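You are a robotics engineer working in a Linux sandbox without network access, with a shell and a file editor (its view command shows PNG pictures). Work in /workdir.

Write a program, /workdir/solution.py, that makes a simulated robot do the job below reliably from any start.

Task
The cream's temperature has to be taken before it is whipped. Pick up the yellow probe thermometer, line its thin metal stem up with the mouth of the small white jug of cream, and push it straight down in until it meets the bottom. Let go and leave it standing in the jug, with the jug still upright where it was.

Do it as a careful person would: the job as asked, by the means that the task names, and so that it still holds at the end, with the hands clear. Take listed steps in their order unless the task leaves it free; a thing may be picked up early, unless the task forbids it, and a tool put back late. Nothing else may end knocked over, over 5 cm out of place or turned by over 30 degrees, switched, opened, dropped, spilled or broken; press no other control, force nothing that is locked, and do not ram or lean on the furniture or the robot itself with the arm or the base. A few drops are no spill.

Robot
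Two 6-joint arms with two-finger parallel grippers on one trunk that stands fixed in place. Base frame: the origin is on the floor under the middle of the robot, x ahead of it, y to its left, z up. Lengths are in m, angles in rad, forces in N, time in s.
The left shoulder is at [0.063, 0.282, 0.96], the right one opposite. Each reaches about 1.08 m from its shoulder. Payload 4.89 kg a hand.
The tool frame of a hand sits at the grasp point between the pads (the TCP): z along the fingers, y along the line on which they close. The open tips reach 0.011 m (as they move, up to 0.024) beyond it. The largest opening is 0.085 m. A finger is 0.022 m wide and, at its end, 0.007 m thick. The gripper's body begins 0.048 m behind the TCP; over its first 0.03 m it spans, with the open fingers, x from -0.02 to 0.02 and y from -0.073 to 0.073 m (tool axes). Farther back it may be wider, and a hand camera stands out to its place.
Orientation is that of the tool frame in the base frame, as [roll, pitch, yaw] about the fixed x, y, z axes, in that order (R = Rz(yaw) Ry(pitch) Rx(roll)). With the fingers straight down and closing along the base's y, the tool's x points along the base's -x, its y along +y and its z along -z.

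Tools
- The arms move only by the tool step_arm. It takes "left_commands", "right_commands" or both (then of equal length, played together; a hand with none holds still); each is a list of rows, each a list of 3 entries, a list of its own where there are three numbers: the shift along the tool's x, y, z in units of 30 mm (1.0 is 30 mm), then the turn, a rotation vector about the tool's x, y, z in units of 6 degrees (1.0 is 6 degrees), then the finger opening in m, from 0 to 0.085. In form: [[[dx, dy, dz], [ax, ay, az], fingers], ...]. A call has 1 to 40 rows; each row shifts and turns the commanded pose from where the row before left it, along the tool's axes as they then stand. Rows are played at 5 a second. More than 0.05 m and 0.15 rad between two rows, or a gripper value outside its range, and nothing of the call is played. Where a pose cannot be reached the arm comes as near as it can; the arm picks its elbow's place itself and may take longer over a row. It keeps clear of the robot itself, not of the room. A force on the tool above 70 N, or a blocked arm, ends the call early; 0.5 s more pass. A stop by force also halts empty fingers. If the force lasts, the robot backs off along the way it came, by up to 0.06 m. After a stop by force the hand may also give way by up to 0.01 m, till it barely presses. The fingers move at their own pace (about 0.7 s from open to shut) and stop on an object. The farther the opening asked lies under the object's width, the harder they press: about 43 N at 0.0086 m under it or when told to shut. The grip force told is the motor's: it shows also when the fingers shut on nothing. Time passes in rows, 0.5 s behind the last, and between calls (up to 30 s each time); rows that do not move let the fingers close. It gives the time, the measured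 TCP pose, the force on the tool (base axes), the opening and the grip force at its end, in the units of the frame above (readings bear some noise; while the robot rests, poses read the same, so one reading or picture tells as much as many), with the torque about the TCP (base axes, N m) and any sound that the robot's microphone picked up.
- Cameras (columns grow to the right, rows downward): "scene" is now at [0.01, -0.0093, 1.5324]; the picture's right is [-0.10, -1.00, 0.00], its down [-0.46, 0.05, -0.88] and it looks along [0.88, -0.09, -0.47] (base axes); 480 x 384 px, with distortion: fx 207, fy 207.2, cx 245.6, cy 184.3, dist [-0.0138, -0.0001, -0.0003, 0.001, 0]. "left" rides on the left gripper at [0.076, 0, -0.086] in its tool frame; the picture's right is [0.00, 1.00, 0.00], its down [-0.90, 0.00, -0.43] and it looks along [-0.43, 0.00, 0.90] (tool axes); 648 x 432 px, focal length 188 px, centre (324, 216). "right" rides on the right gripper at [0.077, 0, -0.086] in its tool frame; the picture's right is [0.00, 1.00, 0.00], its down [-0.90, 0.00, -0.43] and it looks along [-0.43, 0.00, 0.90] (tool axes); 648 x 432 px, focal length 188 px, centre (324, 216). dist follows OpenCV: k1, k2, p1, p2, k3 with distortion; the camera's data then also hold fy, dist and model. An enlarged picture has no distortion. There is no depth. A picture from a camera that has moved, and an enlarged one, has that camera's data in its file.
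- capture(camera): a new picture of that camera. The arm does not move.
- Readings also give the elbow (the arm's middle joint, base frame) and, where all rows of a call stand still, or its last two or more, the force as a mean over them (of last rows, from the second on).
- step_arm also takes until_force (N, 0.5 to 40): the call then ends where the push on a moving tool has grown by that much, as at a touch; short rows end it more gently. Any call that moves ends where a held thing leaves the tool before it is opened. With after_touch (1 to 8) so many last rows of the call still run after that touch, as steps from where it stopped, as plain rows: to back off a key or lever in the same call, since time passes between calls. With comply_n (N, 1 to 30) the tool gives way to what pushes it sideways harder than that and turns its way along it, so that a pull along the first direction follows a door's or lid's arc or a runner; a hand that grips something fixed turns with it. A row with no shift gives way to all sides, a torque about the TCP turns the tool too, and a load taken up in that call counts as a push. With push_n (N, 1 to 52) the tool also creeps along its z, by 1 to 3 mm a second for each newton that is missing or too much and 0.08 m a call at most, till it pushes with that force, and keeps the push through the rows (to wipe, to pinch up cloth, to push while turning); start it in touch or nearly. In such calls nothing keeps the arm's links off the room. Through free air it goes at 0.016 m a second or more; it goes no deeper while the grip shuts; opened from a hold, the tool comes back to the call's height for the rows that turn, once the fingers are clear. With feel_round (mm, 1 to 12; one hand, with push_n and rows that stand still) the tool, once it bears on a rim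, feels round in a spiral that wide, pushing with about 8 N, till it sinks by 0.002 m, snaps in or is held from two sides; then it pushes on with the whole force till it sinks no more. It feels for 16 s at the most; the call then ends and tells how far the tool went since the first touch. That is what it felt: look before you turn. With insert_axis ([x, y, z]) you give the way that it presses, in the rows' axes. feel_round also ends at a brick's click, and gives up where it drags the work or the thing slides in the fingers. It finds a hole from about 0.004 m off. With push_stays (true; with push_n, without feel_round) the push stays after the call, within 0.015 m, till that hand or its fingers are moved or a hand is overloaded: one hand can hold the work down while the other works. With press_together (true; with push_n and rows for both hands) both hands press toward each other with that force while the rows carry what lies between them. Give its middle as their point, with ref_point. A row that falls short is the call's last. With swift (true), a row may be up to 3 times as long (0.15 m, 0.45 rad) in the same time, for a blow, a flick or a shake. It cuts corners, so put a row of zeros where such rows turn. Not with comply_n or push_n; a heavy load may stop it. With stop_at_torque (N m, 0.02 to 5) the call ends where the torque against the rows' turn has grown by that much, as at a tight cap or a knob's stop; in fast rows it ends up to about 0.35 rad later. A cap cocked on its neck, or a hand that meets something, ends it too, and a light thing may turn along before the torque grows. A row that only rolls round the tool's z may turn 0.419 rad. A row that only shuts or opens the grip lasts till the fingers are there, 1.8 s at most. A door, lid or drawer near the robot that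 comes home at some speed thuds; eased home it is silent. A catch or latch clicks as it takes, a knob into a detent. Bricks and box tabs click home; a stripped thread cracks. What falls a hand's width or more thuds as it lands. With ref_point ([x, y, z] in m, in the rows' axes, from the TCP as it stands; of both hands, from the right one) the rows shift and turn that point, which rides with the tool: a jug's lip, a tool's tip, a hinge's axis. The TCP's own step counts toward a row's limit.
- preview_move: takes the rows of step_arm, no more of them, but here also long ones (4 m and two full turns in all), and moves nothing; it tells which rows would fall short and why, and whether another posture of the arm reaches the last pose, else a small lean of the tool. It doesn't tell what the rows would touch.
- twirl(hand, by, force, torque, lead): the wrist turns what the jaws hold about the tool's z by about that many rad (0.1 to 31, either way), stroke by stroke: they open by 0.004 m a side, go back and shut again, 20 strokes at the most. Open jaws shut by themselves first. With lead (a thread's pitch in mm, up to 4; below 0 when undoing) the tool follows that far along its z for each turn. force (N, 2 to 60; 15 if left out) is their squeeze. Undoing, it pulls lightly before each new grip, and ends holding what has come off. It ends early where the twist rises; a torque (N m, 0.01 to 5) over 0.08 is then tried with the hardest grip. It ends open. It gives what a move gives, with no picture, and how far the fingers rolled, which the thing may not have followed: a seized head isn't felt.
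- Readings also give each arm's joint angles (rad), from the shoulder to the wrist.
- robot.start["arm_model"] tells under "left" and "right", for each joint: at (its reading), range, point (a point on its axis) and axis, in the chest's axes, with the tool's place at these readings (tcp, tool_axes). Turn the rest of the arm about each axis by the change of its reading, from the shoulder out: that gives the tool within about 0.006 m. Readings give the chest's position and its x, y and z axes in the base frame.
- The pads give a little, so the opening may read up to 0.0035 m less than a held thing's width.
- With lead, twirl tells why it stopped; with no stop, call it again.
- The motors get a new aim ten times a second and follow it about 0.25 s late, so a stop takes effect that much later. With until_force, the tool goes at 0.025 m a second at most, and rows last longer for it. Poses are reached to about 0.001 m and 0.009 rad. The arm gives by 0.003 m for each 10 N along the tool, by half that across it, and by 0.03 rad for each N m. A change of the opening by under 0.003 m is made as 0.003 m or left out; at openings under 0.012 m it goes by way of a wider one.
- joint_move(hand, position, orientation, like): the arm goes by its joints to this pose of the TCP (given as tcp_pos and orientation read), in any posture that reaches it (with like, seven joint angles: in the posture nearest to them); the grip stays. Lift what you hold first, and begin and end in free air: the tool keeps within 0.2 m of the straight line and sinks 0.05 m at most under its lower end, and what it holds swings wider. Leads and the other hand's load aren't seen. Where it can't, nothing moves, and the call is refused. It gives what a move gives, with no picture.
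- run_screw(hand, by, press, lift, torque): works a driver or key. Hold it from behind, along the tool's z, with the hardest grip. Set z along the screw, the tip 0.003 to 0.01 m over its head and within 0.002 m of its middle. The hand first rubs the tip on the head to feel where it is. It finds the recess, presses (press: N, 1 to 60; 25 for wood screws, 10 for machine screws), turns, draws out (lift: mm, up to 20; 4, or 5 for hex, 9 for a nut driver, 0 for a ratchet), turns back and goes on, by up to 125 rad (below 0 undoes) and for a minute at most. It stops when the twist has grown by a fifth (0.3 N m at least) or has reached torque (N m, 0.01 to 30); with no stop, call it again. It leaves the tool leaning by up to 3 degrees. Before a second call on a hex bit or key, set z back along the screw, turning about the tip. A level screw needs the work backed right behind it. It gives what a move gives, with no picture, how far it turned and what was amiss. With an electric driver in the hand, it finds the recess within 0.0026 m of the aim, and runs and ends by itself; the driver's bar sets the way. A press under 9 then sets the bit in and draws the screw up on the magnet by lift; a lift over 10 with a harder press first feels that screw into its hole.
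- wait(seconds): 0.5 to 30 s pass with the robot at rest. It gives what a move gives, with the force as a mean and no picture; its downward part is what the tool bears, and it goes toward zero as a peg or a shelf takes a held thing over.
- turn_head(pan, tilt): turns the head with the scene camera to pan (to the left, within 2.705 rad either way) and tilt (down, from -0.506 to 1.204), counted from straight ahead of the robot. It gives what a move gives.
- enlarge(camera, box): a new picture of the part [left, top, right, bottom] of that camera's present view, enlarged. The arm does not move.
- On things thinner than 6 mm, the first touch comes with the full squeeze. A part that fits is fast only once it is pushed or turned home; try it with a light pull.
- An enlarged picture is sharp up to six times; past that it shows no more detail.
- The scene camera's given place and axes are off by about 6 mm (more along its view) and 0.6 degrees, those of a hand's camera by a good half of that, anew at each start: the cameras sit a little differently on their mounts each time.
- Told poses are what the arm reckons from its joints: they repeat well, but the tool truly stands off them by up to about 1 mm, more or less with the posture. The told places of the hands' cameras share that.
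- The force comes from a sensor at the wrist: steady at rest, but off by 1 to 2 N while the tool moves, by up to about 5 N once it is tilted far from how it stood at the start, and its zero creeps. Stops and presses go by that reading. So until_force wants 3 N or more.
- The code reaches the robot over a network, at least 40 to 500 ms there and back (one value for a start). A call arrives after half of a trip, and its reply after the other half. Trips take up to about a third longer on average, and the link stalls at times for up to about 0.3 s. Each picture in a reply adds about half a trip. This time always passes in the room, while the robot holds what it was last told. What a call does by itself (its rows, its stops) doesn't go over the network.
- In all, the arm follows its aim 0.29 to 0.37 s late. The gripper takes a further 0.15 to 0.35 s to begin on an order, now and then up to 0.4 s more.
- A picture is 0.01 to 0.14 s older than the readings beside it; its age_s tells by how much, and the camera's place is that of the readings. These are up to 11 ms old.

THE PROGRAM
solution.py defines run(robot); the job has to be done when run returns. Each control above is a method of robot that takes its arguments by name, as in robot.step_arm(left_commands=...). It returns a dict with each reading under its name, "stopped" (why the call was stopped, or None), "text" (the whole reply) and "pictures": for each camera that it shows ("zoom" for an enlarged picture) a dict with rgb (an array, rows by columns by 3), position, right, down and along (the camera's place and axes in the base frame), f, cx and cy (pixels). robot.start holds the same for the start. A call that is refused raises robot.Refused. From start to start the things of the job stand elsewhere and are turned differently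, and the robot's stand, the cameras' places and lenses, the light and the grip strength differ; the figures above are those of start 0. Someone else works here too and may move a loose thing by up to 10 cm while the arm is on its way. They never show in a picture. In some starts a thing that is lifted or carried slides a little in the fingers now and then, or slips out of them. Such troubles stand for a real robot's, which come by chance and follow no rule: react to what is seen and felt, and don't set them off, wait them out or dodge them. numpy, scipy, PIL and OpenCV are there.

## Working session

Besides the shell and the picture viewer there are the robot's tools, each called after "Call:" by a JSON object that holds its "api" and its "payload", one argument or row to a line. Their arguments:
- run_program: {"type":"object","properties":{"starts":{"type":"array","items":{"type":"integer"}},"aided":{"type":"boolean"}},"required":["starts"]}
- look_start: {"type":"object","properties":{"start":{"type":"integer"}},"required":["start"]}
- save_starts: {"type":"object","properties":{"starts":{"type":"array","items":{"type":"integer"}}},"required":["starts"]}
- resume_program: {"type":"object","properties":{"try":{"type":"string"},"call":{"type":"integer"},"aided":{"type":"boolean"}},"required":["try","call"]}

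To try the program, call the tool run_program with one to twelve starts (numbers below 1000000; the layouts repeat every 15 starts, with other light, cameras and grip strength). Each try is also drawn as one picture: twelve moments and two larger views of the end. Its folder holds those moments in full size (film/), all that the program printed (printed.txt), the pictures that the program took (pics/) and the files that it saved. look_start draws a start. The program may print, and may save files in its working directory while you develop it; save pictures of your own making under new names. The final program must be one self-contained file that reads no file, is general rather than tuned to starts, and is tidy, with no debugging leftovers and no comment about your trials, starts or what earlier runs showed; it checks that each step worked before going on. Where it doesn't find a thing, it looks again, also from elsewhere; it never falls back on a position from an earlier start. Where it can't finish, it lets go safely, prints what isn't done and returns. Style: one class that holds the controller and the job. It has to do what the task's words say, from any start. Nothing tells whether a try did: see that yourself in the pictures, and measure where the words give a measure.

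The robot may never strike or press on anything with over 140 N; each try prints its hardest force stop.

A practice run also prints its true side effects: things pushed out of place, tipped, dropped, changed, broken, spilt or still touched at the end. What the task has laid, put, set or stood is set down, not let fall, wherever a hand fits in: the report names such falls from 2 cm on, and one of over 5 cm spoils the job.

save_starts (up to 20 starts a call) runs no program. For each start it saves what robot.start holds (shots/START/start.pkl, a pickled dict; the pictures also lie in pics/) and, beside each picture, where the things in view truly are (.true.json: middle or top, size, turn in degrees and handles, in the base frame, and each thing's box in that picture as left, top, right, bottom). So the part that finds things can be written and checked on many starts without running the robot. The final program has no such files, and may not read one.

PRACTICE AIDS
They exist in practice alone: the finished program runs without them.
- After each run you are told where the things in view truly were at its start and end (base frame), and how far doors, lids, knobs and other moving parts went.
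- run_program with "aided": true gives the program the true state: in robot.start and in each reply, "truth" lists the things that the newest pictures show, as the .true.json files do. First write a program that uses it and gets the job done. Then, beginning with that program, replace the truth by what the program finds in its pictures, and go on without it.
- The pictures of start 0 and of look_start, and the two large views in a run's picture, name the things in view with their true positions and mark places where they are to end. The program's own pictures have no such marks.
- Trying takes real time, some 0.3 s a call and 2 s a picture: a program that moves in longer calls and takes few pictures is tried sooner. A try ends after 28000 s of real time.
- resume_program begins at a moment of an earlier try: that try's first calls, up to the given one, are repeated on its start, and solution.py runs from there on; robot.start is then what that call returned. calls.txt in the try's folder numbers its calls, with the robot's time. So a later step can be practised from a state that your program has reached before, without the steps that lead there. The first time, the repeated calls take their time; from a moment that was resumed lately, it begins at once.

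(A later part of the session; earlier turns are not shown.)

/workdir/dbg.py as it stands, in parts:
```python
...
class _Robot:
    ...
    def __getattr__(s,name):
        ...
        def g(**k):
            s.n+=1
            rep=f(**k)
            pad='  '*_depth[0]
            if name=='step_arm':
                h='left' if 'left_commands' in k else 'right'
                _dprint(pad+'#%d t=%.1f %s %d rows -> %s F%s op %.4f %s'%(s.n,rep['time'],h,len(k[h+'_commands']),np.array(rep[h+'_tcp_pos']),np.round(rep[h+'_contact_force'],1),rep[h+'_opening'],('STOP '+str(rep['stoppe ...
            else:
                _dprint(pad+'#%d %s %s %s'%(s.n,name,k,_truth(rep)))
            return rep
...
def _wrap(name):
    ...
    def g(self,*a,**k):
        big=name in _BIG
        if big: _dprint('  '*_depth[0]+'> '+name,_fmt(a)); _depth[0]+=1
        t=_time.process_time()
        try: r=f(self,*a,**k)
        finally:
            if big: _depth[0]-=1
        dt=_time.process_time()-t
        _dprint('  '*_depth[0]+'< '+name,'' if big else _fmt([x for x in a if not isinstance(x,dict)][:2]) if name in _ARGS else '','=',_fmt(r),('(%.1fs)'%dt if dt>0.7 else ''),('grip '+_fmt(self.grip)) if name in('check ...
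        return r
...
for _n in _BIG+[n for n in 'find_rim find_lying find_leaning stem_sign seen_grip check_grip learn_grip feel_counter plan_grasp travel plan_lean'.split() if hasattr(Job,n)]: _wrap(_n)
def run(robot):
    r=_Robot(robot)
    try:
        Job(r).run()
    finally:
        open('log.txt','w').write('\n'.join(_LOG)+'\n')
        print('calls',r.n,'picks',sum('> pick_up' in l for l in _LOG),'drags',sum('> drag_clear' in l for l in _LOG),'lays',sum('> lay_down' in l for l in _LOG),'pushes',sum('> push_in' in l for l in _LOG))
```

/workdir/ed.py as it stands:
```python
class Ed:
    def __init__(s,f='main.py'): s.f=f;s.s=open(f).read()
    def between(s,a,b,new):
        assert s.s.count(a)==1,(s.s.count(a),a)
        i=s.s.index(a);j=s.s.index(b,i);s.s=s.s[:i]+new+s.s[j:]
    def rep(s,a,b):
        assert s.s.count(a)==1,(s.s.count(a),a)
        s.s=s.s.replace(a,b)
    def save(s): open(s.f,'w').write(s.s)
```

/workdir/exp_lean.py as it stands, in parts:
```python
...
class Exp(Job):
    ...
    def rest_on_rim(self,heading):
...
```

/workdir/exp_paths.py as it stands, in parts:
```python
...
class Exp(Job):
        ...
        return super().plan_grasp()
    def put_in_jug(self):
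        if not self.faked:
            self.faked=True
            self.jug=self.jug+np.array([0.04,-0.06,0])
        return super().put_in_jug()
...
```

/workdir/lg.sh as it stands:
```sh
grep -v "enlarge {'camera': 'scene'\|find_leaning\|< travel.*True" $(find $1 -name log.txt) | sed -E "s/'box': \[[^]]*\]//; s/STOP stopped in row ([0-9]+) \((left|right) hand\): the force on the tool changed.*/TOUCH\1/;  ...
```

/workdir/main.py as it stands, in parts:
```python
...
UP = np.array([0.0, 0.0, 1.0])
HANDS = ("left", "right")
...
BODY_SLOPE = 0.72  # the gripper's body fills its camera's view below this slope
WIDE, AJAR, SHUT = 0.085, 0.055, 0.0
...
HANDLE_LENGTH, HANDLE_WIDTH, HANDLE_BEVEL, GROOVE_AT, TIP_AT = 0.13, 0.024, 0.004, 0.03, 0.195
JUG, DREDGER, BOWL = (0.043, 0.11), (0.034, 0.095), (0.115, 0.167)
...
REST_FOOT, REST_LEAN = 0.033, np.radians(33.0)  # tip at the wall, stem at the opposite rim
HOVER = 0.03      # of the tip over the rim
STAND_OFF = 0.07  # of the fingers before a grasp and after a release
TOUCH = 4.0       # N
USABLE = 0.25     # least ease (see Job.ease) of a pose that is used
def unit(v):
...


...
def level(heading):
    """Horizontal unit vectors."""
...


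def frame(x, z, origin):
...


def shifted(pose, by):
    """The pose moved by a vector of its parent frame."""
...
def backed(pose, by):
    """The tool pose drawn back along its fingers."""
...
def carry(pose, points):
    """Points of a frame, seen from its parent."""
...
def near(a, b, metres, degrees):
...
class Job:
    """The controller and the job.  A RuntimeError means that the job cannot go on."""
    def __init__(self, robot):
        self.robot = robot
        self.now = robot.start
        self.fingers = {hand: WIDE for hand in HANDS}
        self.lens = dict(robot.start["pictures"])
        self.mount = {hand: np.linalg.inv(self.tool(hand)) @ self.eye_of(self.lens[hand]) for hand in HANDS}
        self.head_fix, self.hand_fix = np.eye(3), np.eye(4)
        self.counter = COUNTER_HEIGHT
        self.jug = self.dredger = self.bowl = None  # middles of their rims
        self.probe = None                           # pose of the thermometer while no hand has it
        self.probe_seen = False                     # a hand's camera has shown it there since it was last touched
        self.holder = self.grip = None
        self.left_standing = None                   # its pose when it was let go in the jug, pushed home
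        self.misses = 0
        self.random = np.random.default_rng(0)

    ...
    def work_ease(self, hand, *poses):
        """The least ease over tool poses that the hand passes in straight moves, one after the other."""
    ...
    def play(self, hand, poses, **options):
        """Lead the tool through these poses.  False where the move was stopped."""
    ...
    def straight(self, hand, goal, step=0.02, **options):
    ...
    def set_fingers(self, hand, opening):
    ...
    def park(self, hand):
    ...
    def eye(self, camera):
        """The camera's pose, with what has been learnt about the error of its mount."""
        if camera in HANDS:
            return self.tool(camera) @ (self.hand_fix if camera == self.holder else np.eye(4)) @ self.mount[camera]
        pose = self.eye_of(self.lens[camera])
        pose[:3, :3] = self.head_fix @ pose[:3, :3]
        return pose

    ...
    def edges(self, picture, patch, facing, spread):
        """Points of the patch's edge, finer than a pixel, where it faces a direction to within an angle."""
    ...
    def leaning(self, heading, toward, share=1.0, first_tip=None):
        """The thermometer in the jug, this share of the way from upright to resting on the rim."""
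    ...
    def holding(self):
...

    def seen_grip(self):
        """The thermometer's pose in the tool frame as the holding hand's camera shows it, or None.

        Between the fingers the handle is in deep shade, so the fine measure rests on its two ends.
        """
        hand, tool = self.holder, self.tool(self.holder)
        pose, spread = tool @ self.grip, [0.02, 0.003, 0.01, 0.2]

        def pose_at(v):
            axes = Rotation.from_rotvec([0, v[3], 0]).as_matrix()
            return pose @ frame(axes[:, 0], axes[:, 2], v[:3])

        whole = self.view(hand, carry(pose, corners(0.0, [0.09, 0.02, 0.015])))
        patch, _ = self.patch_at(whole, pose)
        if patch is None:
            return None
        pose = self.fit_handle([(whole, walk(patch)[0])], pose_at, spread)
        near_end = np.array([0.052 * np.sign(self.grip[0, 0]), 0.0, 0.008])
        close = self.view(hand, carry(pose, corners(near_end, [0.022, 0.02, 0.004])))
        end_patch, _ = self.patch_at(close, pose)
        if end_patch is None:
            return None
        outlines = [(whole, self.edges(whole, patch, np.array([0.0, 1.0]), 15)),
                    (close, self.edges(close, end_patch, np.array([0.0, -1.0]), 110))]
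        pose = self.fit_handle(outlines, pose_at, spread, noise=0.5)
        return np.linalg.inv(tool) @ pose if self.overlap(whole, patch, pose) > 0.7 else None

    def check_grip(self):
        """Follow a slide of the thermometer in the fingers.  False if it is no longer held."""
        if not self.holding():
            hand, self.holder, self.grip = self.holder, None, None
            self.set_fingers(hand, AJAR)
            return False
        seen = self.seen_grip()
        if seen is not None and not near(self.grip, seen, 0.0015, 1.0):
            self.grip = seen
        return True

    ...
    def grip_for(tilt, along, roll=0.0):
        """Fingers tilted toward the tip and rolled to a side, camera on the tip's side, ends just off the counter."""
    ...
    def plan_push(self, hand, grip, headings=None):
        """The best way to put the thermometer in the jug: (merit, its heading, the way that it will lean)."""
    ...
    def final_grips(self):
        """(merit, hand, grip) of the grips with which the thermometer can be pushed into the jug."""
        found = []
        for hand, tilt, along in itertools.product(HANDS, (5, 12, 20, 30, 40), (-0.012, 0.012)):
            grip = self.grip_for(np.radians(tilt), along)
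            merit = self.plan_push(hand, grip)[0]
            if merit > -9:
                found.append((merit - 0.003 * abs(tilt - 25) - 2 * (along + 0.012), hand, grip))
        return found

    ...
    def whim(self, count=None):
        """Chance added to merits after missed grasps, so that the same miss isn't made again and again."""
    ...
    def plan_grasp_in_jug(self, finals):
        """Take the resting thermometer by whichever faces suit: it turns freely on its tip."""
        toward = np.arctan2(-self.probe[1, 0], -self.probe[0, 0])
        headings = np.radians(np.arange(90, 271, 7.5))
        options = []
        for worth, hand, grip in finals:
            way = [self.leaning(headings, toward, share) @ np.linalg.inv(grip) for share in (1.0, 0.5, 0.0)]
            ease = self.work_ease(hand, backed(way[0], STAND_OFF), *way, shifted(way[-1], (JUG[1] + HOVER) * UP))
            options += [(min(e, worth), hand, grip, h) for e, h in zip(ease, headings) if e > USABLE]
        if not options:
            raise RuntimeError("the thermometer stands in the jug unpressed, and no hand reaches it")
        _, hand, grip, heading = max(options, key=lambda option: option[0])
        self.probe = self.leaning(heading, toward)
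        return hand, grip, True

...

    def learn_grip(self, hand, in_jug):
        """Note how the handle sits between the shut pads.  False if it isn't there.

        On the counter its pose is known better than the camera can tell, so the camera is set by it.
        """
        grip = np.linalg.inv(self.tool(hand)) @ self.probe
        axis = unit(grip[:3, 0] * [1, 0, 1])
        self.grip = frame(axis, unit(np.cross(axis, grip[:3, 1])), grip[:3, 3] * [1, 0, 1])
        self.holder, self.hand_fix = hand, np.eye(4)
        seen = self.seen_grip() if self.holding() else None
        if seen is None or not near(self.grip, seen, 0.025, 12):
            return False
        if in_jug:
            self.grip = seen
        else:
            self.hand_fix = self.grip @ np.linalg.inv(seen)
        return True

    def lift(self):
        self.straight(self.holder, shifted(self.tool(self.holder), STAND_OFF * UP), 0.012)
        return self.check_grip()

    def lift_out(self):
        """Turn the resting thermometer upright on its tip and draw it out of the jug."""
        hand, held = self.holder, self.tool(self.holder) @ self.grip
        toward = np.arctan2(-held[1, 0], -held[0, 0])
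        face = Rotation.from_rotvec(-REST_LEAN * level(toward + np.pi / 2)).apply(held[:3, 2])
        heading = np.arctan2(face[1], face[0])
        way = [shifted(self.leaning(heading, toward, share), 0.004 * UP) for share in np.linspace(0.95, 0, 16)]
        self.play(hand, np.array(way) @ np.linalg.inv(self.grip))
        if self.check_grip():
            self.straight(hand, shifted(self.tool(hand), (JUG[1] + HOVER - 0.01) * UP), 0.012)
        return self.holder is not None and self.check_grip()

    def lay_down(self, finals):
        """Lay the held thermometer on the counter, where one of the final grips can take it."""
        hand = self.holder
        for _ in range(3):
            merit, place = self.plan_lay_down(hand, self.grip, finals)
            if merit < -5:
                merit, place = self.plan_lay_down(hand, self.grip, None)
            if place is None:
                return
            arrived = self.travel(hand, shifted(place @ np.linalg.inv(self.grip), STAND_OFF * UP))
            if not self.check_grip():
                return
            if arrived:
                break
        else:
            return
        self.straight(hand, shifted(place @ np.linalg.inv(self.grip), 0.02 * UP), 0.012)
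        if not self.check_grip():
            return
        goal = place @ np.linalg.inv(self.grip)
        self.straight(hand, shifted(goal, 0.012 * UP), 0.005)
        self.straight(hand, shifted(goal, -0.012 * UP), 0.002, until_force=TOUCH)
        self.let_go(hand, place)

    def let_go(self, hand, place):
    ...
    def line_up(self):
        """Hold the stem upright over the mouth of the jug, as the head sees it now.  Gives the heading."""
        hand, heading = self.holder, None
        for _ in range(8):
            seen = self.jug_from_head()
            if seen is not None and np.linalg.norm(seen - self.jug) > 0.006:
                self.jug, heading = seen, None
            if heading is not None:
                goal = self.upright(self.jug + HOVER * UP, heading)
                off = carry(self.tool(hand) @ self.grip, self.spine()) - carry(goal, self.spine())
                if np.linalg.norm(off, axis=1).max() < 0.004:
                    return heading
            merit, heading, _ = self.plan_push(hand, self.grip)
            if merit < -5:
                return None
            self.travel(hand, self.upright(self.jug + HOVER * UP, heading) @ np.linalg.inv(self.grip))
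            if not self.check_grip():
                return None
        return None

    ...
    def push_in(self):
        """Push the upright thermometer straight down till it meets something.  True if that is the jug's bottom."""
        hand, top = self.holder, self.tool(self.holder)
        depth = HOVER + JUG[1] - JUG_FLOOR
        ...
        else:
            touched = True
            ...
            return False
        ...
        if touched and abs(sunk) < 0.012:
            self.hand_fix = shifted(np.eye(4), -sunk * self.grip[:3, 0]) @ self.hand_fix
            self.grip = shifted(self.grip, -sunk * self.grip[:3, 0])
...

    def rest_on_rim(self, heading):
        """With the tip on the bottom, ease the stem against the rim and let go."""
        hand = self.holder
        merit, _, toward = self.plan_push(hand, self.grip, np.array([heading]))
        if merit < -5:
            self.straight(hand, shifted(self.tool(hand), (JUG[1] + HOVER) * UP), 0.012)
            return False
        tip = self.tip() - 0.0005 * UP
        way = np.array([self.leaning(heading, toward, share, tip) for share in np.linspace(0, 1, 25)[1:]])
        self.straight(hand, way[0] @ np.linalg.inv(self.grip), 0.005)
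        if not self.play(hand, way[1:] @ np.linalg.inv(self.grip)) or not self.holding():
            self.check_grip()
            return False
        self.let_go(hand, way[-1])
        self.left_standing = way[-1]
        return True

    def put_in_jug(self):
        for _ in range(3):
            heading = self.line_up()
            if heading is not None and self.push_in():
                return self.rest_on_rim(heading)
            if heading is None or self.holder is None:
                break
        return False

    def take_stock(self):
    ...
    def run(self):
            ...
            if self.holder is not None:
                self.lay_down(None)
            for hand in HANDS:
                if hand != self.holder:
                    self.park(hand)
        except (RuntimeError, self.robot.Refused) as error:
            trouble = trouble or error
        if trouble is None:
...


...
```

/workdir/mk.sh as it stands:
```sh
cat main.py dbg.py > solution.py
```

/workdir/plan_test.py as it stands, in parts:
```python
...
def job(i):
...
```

View /workdir/m.png

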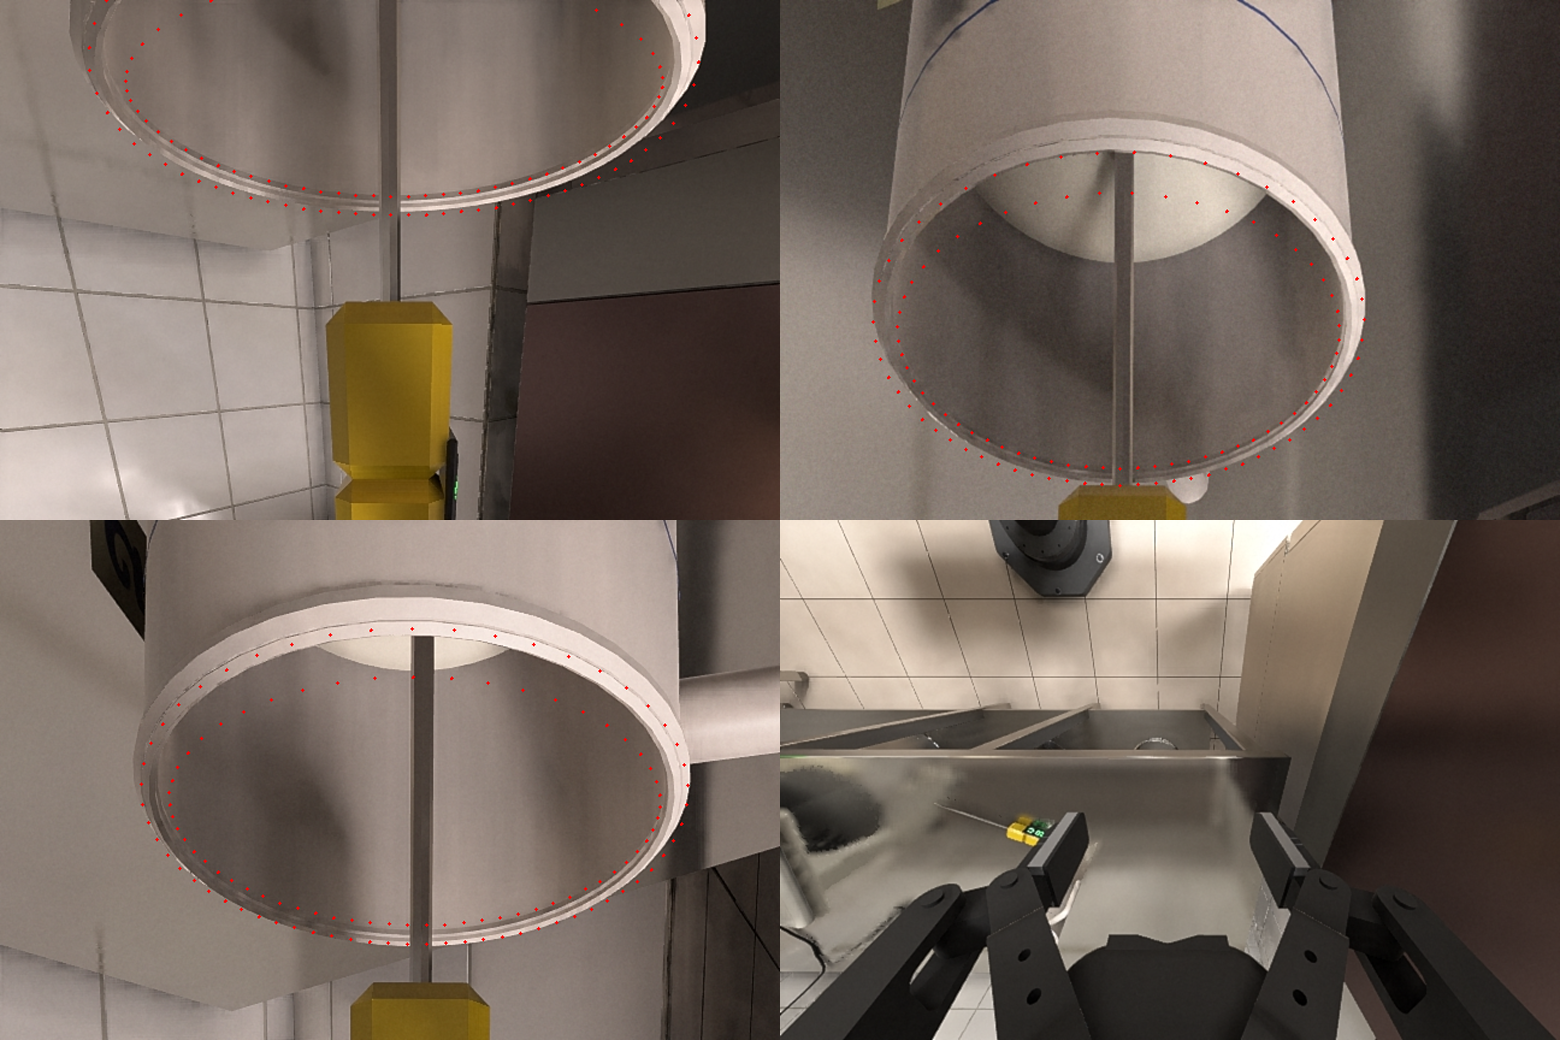

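```bash
cd /workdir && sh lg.sh runs/025_start3 175 | grep -v "find_lying\|stem_sign\|0.0340\|0.1150\|check_grip  = True" | awk '/< rest_on_rim/{f++} f==1' | head -48 | cut -c1-150; echo; grep -h "learn_grip" runs/025*/log.txt | cut -c1-120 | head -40; cat cover.py
```

```text
< rest_on_rim  = True  
> take_stock ()
  #76 t=143.5 left 24 rows -> [0.3787 0.4282 1.201 ] F[ 0.2 -0.9  0.3] op 0.0851 
  #77 capture {'camera': 'scene'} TH [0.886, 0.096, 0.982] yaw 128.0 tilt 91 ft [0.868, 1.096] ; JUG [0.862, 0.128, 0.874]
  < find_rim ((0.0430, 0.1100), [0.93 0.1  0.98]) = ([0.8614 0.1293 0.98  ], 0.7617)  
  > measure_probe ()
    #82 t=151.6 left 24 rows -> [0.8721 0.08   1.1769] F[ 0.6 -2.2  0.1] op 0.0851 
    #83 enlarge left TH [0.886, 0.096, 0.982] yaw 128.0 tilt 91 ft [0.868, 1.096] ; JUG [0.862, 0.128, 0.874]
  < measure_probe  = None  
< take_stock  = False (2.7s) 
< plan_grasp  = (left, P[0.0113 -0.0000 0.0210|x 0.940 -0.000 0.342|z 0.34 0.00 -0.94], True)  
> pick_up (left, P[0.0113 -0.0000 0.0210|x 0.940 -0.000 0.342|z 0.34 0.00 -0.94])
  #84 t=154.8 left 8 rows -> [0.8775 0.1017 1.1183] F[-1.1 -2.2 -0.2] op 0.0553 
  #85 enlarge left TH [0.886, 0.096, 0.982] yaw 128.0 tilt 91 ft [0.868, 1.096] ; JUG [0.862, 0.128, 0.874]
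  #86 t=156.1 left 1 rows -> [0.8783 0.1048 1.1095] F[-0.7 -2.5 -0.2] op 0.0553 
  #87 t=159.2 left 10 rows -> [0.9003 0.0758 1.0623] F[-0.6 -2.  -0.1] op 0.0553 
  #88 enlarge left TH [0.886, 0.096, 0.982] yaw 128.0 tilt 91 ft [0.868, 1.096] ; JUG [0.862, 0.128, 0.874]
  #89 t=161.3 left 3 rows -> [0.9003 0.0758 1.0623] F[ 0.  -2.2 -0.2] op 0.0239 
  #90 enlarge left TH [0.885, 0.095, 0.982] yaw 127.0 tilt 90 ft [0.868, 1.096] ; JUG [0.862, 0.128, 0.874]
  #91 enlarge left TH [0.885, 0.095, 0.982] yaw 127.0 tilt 90 ft [0.868, 1.096] ; JUG [0.862, 0.128, 0.874]
  < seen_grip  = P[0.0100 0.0006 0.0202|x 0.961 0.000 0.275|z 0.28 0.00 -0.96]  
  < learn_grip  = True  grip P[0.0100 0.0006 0.0202|x 0.961 0.000 0.275|z 0.28 0.00 -0.96]
  > lift_out ()
    #92 t=165.7 left 16 rows -> [0.8525 0.1382 1.0871] F[-0.8 -4.2 -1.5] op 0.0239 
    #93 enlarge left TH [0.869, 0.117, 1.008] yaw -69.0 tilt 90 ft [0.878, 1.138]
    #94 enlarge left TH [0.869, 0.117, 1.008] yaw -66.0 tilt 90 ft [0.878, 1.138]
    < seen_grip  = P[0.0106 0.0007 0.0199|x 0.967 0.000 0.254|z 0.25 0.00 -0.97]  
    #95 t=168.9 left 11 rows -> [0.8531 0.138  1.2182] F[-0.1 -4.3 -1.8] op 0.0239 
    #96 enlarge left TH [0.869, 0.117, 1.139] yaw -62.0 tilt 90 ft [1.009, 1.269]
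    #97 enlarge left TH [0.869, 0.117, 1.139] yaw -63.0 tilt 90 ft [1.008, 1.269]
    < seen_grip  = P[0.0106 0.0007 0.0200|x 0.966 0.000 0.257|z 0.26 0.00 -0.97]  
  < lift_out  = True  
< pick_up  = True (1.2s) 
> line_up ()
  < find_rim ((0.0430, 0.1100), [0.8628 0.1247 0.98  ]) = ([0.8626 0.1281 0.98  ], 0.7954)  
  #99 t=172.3 left 9 rows -> [0.8466 0.1287 1.2203] F[ 1.3 -4.4 -0.9] op 0.0239 
  #100 enlarge left TH [0.873, 0.121, 1.141] yaw -30.0 tilt 90 ft [1.011, 1.272]
  #101 enlarge left TH [0.874, 0.121, 1.141] yaw -30.0 tilt 90 ft [1.011, 1.272]
  < seen_grip  = P[0.0076 0.0008 0.0213|x 0.975 0.000 0.224|z 0.22 0.00 -0.97]  
  < find_rim ((0.0430, 0.1100), [0.8628 0.1247 0.98  ]) = ([0.8624 0.1284 0.98  ], 0.8049)  
  #103 t=175.5 left 8 rows -> [0.8487 0.1375 1.2172] F[-0.4 -4.5 -1.3] op 0.0239 
  #104 enlarge left TH [0.869, 0.117, 1.137] yaw -48.0 tilt 90 ft [1.007, 1.268]
  #105 enlarge left TH [0.869, 0.117, 1.137] yaw -48.0 tilt 90 ft [1.007, 1.268]
  < seen_grip  = P[0.0098 -0.0003 0.0256|x 0.948 0.000 0.318|z 0.32 0.00 -0.95]  
  < find_rim ((0.0430, 0.1100), [0.8628 0.1247 0.98  ]) = ([0.8624 0.128  0.98  ], 0.7944)  
  #107 t=177.9 left 4 rows -> [0.8504 0.1417 1.2216] F[-0.8 -3.2 -1.4] op 0.0239 
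  #108 enlarge left TH [0.863, 0.124, 1.14] yaw 132.0 tilt 90 ft [1.009, 1.27]
  #109 enlarge left TH [0.863, 0.124, 1.14] yaw 132.0 tilt 90 ft [1.009, 1.27]

  < learn_grip  = True  grip P[-0.0124 -0.0000 0.0134|x 1.000 0.000 -0.004|z -0.00 -0.00 -1.00]
  < learn_grip  = True  grip P[0.0106 -0.0000 0.0243|x 0.862 -0.000 0.506|z 0.51 0.00 -0.86]
  < learn_grip  = True  grip P[0.0054 0.0037 0.0311|x 0.962 0.000 0.275|z 0.27 0.00 -0.96]
  < learn_grip  = True  grip P[0.0096 0.0031 0.0285|x 0.961 0.000 0.277|z 0.28 0.00 -0.96]
  < learn_grip  = True  grip P[0.0119 -0.0000 0.0149|x 0.996 -0.000 0.087|z 0.09 0.00 -1.00]
  < learn_grip  = True  grip P[0.0084 0.0025 0.0188|x 0.893 0.000 0.450|z 0.45 0.00 -0.89]
  < learn_grip  = True  grip P[0.0081 0.0020 0.0189|x 0.894 0.000 0.447|z 0.45 0.00 -0.89]
  < learn_grip  = True  grip P[0.0114 0.0000 0.0213|x 0.940 0.000 0.340|z 0.34 0.00 -0.94]
  < learn_grip  = True  grip P[-0.0115 -0.0000 0.0131|x 0.940 -0.000 0.342|z 0.34 0.00 -0.94]
  < learn_grip  = True  grip P[0.0100 0.0006 0.0202|x 0.961 0.000 0.275|z 0.28 0.00 -0.96]
  < learn_grip  = True  grip P[0.0115 0.0000 0.0209|x 0.937 -0.000 0.349|z 0.35 0.00 -0.94]
  < learn_grip  = True  grip P[0.0098 0.0006 0.0197|x 0.963 0.000 0.271|z 0.27 0.00 -0.96]
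  < learn_grip  = True  grip P[0.0097 0.0003 0.0215|x 0.962 0.001 0.271|z 0.27 0.01 -0.96]
  < learn_grip  = True  grip P[-0.0115 0.0000 0.0130|x 0.978 -0.000 0.207|z 0.21 -0.00 -0.98]
  < learn_grip  = True  grip P[0.0100 -0.0013 0.0261|x 0.971 0.000 0.240|z 0.24 0.00 -0.97]
  < learn_grip  = True  grip P[0.0117 -0.0010 0.0207|x 0.958 -0.000 0.287|z 0.29 -0.00 -0.96]
  < learn_grip  = True  grip P[-0.0116 -0.0000 0.0129|x 0.938 -0.000 0.346|z 0.35 -0.00 -0.94]
  < learn_grip  = True  grip P[0.0112 0.0000 0.0204|x 0.941 0.000 0.337|z 0.34 -0.00 -0.94]
  < learn_grip  = True  grip P[0.0108 -0.0009 0.0303|x 0.939 0.000 0.344|z 0.34 -0.00 -0.94]
  < learn_grip  = True  grip P[-0.0120 0.0000 0.0135|x 1.000 -0.000 0.000|z 0.00 -0.00 -1.00]
  < learn_grip  = True  grip P[0.0103 0.0000 0.0246|x 0.869 0.000 0.495|z 0.50 -0.00 -0.87]
  < learn_grip  = True  grip P[0.0057 -0.0001 0.0293|x 0.831 0.000 0.557|z 0.56 0.00 -0.83]
  < learn_grip  = True  grip P[0.0076 0.0003 0.0265|x 0.789 0.000 0.614|z 0.61 0.00 -0.79]
from plan_test import *
import sys
from multiprocessing import Pool
MODE=sys.argv[1]
def one(a):
    i,k=a;rng=np.random.default_rng(i*100+k);j=job(i)
    for _ in range(200):
        x,y,h=TH[i];d=rng.uniform(.04,.1);an=rng.uniform(0,6.283);h=np.radians(h+rng.uniform(-15,15));x+=d*np.cos(an);y+=d*np.sin(an)
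        j.probe=j.lying(x-.065*np.cos(h),y-.065*np.sin(h),h)
        if MODE=='any': h=rng.uniform(0,6.283);j.probe=j.lying(rng.uniform(.7,1.02),rng.uniform(-.36,.42),h)
        sp=carry(j.probe,j.spine())
        cols=[[*j.jug[:2],.045,1],[*j.dredger[:2],.034,1],[*j.bowl[:2],.125,1]]
        if j.clearance(sp,0.012,cols).min()>0.005 and j.probe[0,3]>0.68: break
    t=time.time();p0=j.probe;s=''
    try:
        for _ in range(3):
            plan=j.plan_grasp()
            if plan is None:
                hd,g,by=j.plan_drag();j.probe=shifted(j.probe,by);s+='drag '
            else:
                hd,g,d=plan;s+='direct' if d else 'roll%.0f'%abs(np.degrees(np.arcsin(g[2,1]/np.hypot(g[2,1],g[1,1]))));break
        else: s+='FAIL'
    except RuntimeError as e: s+='FAIL'
    return i,s,p0[:2,3].round(3),round(np.degrees(h)),(p0[:2,3]-j.jug[:2]).round(2),round(time.time()-t,1)
if __name__=='__main__':
    res=Pool(2).map(one,[(i,k) for i in range(15) for k in range(int(sys.argv[2]))])
    import collections
    print(collections.Counter(r[1] for r in res),max(r[-1] for r in res))
    for r in res:
        if 'FAIL' in r[1]: print(r)
```

```bash
cd /workdir && python3 - <<'EOF'
from ed import Ed
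e=Ed()
e.rep("self.head_fix, self.hand_fix = np.eye(3), np.eye(4)","self.head_fix, self.hand_fix = np.eye(3), {hand: np.eye(4) for hand in HANDS}")
e.rep("""            return self.tool(camera) @ (self.hand_fix if camera == self.holder else np.eye(4)) @ self.mount[camera]
""","""            fix = self.hand_fix[camera] if camera == self.holder else np.eye(4)
            return self.tool(camera) @ fix @ self.mount[camera]
""")
e.rep('''    def seen_grip(self):
''','''    def shows_butt(self, hand, grip):
        """Whether the hand's camera sees the handle's rear end, without which the stem's direction is unsure."""
        butt = np.array([[HANDLE_BEVEL - HANDLE_LENGTH / 2, 0.0, HANDLE_WIDTH / 2]])
        _, down, along = carry(np.linalg.inv(self.mount[hand]) @ grip, butt)[0]
        return down < (BODY_SLOPE - 0.02) * along

    def seen_grip(self):
''')
e.rep('''            self.set_fingers(hand, AJAR)
            return False
        seen = self.seen_grip()
''','''            self.set_fingers(hand, AJAR)
            if self.work_ease(hand, backed(self.tool(hand), STAND_OFF)) > USABLE:
                self.straight(hand, backed(self.tool(hand), STAND_OFF), 0.01)
            return False
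        seen = self.seen_grip()
''')
e.rep('''        for hand, tilt, along in itertools.product(HANDS, (5, 12, 20, 30, 40), (-0.012, 0.012)):
            grip = self.grip_for(np.radians(tilt), along)
            merit = self.plan_push(hand, grip)[0]
            if merit > -9:
                found.append((merit - 0.003 * abs(tilt - 25) - 2 * (along + 0.012), hand, grip))
''','''        for hand, tilt, along in itertools.product(HANDS, (5, 12, 20, 30, 40), (-0.02, -0.007)):
            grip = self.grip_for(np.radians(tilt), along)
            merit = self.plan_push(hand, grip)[0]
            if merit > -9 and self.shows_butt(hand, grip):
                found.append((merit - 0.003 * abs(tilt - 22) - 6 * (along + 0.02), hand, grip))
''')
e.rep('''        for worth, hand, grip in finals:
            way = [self.leaning(headings''','''        for worth, hand, grip in finals:
            grip = shifted(grip, [0.0, 0.0, -0.007])
            way = [self.leaning(headings''')
e.rep("options += [(min(e, worth), hand, grip, h) for e, h in zip(ease, headings) if e > USABLE]",
      "options += [(min(e, worth) + self.whim(), hand, grip, h) for e, h in zip(ease, headings) if e > USABLE]")
e.between("    def learn_grip(self, hand, in_jug):","    def lift(self):",'''    def learn_grip(self, hand, in_jug):
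        """Note how the handle sits between the shut pads.  False if it isn't there, or is held by its edges.

        On the counter its pose is known better than the camera can tell, so the camera is set by it.
        """
        grip = np.linalg.inv(self.tool(hand)) @ self.probe
        axis = unit(grip[:3, 0] * [1, 0, 1])
        self.holder, self.grip = hand, frame(axis, unit(np.cross(axis, grip[:3, 1])), grip[:3, 3] * [1, 0, 1])
        if not self.holding() or in_jug and self.now[hand + "_opening"] > HANDLE_WIDTH + 0.0012:
            return False
        if not in_jug:
            self.hand_fix[hand] = np.eye(4)
        seen = self.seen_grip()
        if seen is None or not near(self.grip, seen, 0.025, 12):
            return False
        if in_jug:
            self.grip = seen
        else:
            self.hand_fix[hand] = self.grip @ np.linalg.inv(seen)
        return True

''')
e.between("    def lift_out(self):","    def lay_down(self, finals):",'''    def lift_out(self):
        """Turn the thermometer upright on its tip and draw it out of the jug."""
        hand, held = self.holder, self.tool(self.holder) @ self.grip
        toward, lean = np.arctan2(-held[1, 0], -held[0, 0]), np.arccos(min(-held[2, 0], 1.0))
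        face = Rotation.from_rotvec(-lean * level(toward + np.pi / 2)).apply(held[:3, 2])
        shares = np.linspace(0.95 * min(lean / REST_LEAN, 1.0), 0, 16)
        way = [shifted(self.leaning(np.arctan2(face[1], face[0]), toward, share), 0.004 * UP) for share in shares]
        if self.straight(hand, way[0] @ np.linalg.inv(self.grip), 0.005):
            self.play(hand, way[1:] @ np.linalg.inv(self.grip))
        if self.check_grip():
            self.straight(hand, shifted(self.tool(hand), (JUG[1] + HOVER - 0.01) * UP), 0.012)
        return self.holder is not None and self.check_grip()

''')
e.rep("""        self.straight(hand, shifted(place @ np.linalg.inv(self.grip), 0.02 * UP), 0.012)
        if not self.check_grip():
            return
        goal = place @ np.linalg.inv(self.grip)
        self.straight(hand, shifted(goal, 0.012 * UP), 0.005)
        self.straight(hand, shifted(goal, -0.012 * UP), 0.002, until_force=TOUCH)
        self.let_go(hand, place)
""","""        self.straight(hand, shifted(place @ np.linalg.inv(self.grip), 0.025 * UP), 0.012)
        if self.check_grip():
            self.straight(hand, shifted(place @ np.linalg.inv(self.grip), 0.015 * UP), 0.005)
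            self.set_down()

    def set_down(self):
        \"\"\"Lower the held thermometer till it touches, and let go.\"\"\"
        hand, tool = self.holder, self.tool(self.holder)
        self.straight(hand, shifted(tool, (self.counter - tool[2, 3]) * UP), 0.002, until_force=TOUCH)
        self.let_go(hand, self.tool(hand) @ self.grip)
""")
e.rep("""            merit, heading, _ = self.plan_push(hand, self.grip)
            if merit < -5:
                return None
""","""            merit, heading, _ = self.plan_push(hand, self.grip)
            if merit < -5 or not self.shows_butt(hand, self.grip):
                return None
""")
e.rep("self.hand_fix = shifted(np.eye(4), -sunk * self.grip[:3, 0]) @ self.hand_fix","self.hand_fix[hand] = shifted(self.hand_fix[hand], -sunk * self.grip[:3, 0])")
e.between("    def rest_on_rim(self, heading):","    def put_in_jug(self):",'''    def rest_on_rim(self, heading):
        """With the tip on the bottom, ease the stem against the rim and let go."""
        hand = self.holder
        merit, _, toward = self.plan_push(hand, self.grip, np.array([heading]))
        if merit < -5:
            self.lift_out()
            return
        tip = self.tip() - 0.0005 * UP
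        way = np.array([self.leaning(heading, toward, share, tip) for share in np.linspace(0, 1, 25)[1:]])
        poses = way @ np.linalg.inv(self.grip)
        if self.straight(hand, poses[0], 0.005) and self.play(hand, poses[1:]):
            self.let_go(hand, way[-1])
        elif self.check_grip():
            self.lift_out()
            return
        self.left_standing = way[-1]

''')
e.rep("""            if heading is not None and self.push_in():
                return self.rest_on_rim(heading)
            if heading is None or self.holder is None:
                break
        return False
""","""            if heading is not None and self.push_in():
                self.rest_on_rim(heading)
            if heading is None or self.holder is None:
                return
""")
e.rep("""                self.lay_down(None)
            for hand in HANDS:
                if hand != self.holder:
                    self.park(hand)
""","""                self.lay_down(None)
            if self.holder is not None:
                self.set_down()
            for hand in HANDS:
                self.park(hand)
""")
e.save()
s=open('dbg.py').read()
if '_DUMPS' not in s:
    s=s.replace("def run(robot):","""_DUMPS=[]
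_fr=Job.find_rim
def _find_rim(self,picture,shape,middle,reach,**k):
    if self.holder and picture['eye'][0,3]>0.3:
        rep=self.robot.last
        _DUMPS.append((picture,self.tool(self.holder)@self.grip,self.jug.copy(),rep.get('truth')))
    return _fr(self,picture,shape,middle,reach,**k)
Job.find_rim=_find_rim
def run(robot):""").replace("            rep=f(**k)\n","            rep=f(**k); s.last=rep\n").replace("    finally:\n        open('log.txt'","    finally:\n        import pickle; pickle.dump(_DUMPS,open('dumps.pkl','wb'))\n        open('log.txt'")
    open('dbg.py','w').write(s)
EOF
grep -n "def job" -A14 plan_test.py; OMP_NUM_THREADS=1 python3 cover.py nudge 12; python3 - <<'EOF'
import sys; sys.path.insert(0,'/workdir')
from plan_test import *
for i in range(15):
    j=job(i); f=sorted(j.final_grips(),key=lambda o:-o[0])
    print(i,len(f),[(round(m,2),h[0],round(np.degrees(np.arcsin(g[2,0]))),round(g[0,3],3)) for m,h,g in f[:4]])
j=job(0)
for t in (5,12,20,30,40):
    print(t,[bool(j.shows_butt('left',j.grip_for(np.radians(t),a))) for a in(-0.02,-0.014,-0.007,0,0.006,0.012)])
EOF
```

```text
10:def job(i):
11-    r=R();r.start=pickle.load(open(f'shots/{i}/start.pkl','rb'));j=Job(r)
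12-    j.jug=np.array([*JG[i],.98]);j.dredger=np.array([*DR[i],.965]);j.bowl=np.array([*BW[i],1.037])
13-    x,y,h=TH[i];h=np.radians(h);j.probe=j.lying(x-.065*np.cos(h),y-.065*np.sin(h),h);return j
14-def desc(g):
15-    t=np.linalg.inv(g);return 'tilt %.0f along %.3f way %d'%(np.degrees(np.arcsin(t[0,2])),t[0,3],np.sign(t[0,0]))
16-if __name__=='__main__':
17-  for i in range(15):
18-    j=job(i);t=time.time()
19-    try:
20-        h,g,d=j.plan_grasp();s=f'{h} {desc(g)} ease {j.grasp_ease(h,j.probe,g):.2f}'
21-        if not d:
22-            m,p=j.plan_lay_down(h,g,j.final_grips());j.probe=p;s+=f' RELAY {m:.2f} at {p[:2,3]} {np.degrees(np.arctan2(p[1,0],p[0,0])):.0f} -> '
23-            h,g,d=j.plan_grasp();s+=f'{h} {desc(g)} {d}'
24-        m,hd,tw=j.plan_push(h,g);s+=f' push {m:.2f} {np.degrees(hd):.0f} {np.degrees(tw-hd):.0f}'
Counter({'direct': 89, 'roll0': 69, 'roll20': 12, 'roll10': 4, 'drag direct': 4, 'FAIL': 1, 'drag roll0': 1}) 0.8
(1, 'FAIL', array([0.906, 0.084]), 184, array([ 0.1 , -0.06]), 0.4)
0 18 [(np.float64(1.04), 'l', 20, np.float64(0.019)), (np.float64(1.04), 'r', 20, np.float64(0.019)), (np.float64(1.03), 'l', 30, np.float64(0.017)), (np.float64(1.03), 'r', 30, np.float64(0.017))]
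1 19 [(np.float64(1.04), 'l', 20, np.float64(0.019)), (np.float64(1.04), 'r', 20, np.float64(0.019)), (np.float64(1.03), 'l', 30, np.float64(0.017)), (np.float64(1.03), 'r', 30, np.float64(0.017))]
2 19 [(np.float64(1.04), 'l', 20, np.float64(0.019)), (np.float64(1.04), 'r', 20, np.float64(0.019)), (np.float64(1.03), 'l', 30, np.float64(0.017)), (np.float64(1.03), 'r', 30, np.float64(0.017))]
3 19 [(np.float64(1.04), 'l', 20, np.float64(0.019)), (np.float64(1.04), 'r', 20, np.float64(0.019)), (np.float64(1.03), 'l', 30, np.float64(0.017)), (np.float64(1.03), 'r', 30, np.float64(0.017))]
4 17 [(np.float64(1.04), 'l', 20, np.float64(0.019)), (np.float64(1.04), 'r', 20, np.float64(0.019)), (np.float64(1.03), 'l', 30, np.float64(0.017)), (np.float64(1.0), 'l', 40, np.float64(0.015))]
5 19 [(np.float64(1.04), 'l', 20, np.float64(0.019)), (np.float64(1.04), 'r', 20, np.float64(0.019)), (np.float64(1.03), 'l', 30, np.float64(0.017)), (np.float64(1.03), 'r', 30, np.float64(0.017))]
6 18 [(np.float64(1.04), 'l', 20, np.float64(0.019)), (np.float64(1.04), 'r', 20, np.float64(0.019)), (np.float64(1.03), 'l', 30, np.float64(0.017)), (np.float64(1.03), 'r', 30, np.float64(0.017))]
7 9 [(np.float64(1.04), 'l', 20, np.float64(0.019)), (np.float64(1.03), 'l', 30, np.float64(0.017)), (np.float64(1.0), 'l', 40, np.float64(0.015)), (np.float64(0.97), 'l', 12, np.float64(0.02))]
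8 9 [(np.float64(1.04), 'l', 20, np.float64(0.019)), (np.float64(1.03), 'l', 30, np.float64(0.017)), (np.float64(1.0), 'l', 40, np.float64(0.015)), (np.float64(0.96), 'l', 12, np.float64(0.02))]
9 18 [(np.float64(1.04), 'l', 20, np.float64(0.019)), (np.float64(1.04), 'r', 20, np.float64(0.019)), (np.float64(1.03), 'l', 30, np.float64(0.017)), (np.float64(1.03), 'r', 30, np.float64(0.017))]
10 19 [(np.float64(1.04), 'l', 20, np.float64(0.019)), (np.float64(1.04), 'r', 20, np.float64(0.019)), (np.float64(1.03), 'l', 30, np.float64(0.017)), (np.float64(1.03), 'r', 30, np.float64(0.017))]
11 9 [(np.float64(1.04), 'l', 20, np.float64(0.019)), (np.float64(1.03), 'l', 30, np.float64(0.017)), (np.float64(0.9), 'l', 12, np.float64(0.02)), (np.float64(0.81), 'l', 30, np.float64(0.006))]
12 19 [(np.float64(1.04), 'l', 20, np.float64(0.019)), (np.float64(1.04), 'r', 20, np.float64(0.019)), (np.float64(1.03), 'l', 30, np.float64(0.017)), (np.float64(1.03), 'r', 30, np.float64(0.017))]
13 9 [(np.float64(1.04), 'l', 20, np.float64(0.019)), (np.float64(1.03), 'l', 30, np.float64(0.017)), (np.float64(0.9), 'l', 12, np.float64(0.02)), (np.float64(0.81), 'l', 30, np.float64(0.006))]
14 8 [(np.float64(0.86), 'l', 20, np.float64(0.019)), (np.float64(0.81), 'l', 12, np.float64(0.02)), (np.float64(0.78), 'l', 20, np.float64(0.007)), (np.float64(0.56), 'l', 12, np.float64(0.007))]
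5 [True, True, True, True, True, False]
12 [True, True, True, True, False, False]
20 [True, True, True, False, False, False]
30 [True, True, True, False, False, False]
40 [True, True, False, False, False, False]
```

```bash
cd /workdir && sh mk.sh && python3 -c "import ast;ast.parse(open('solution.py').read())"
```

```text
(no output)
```

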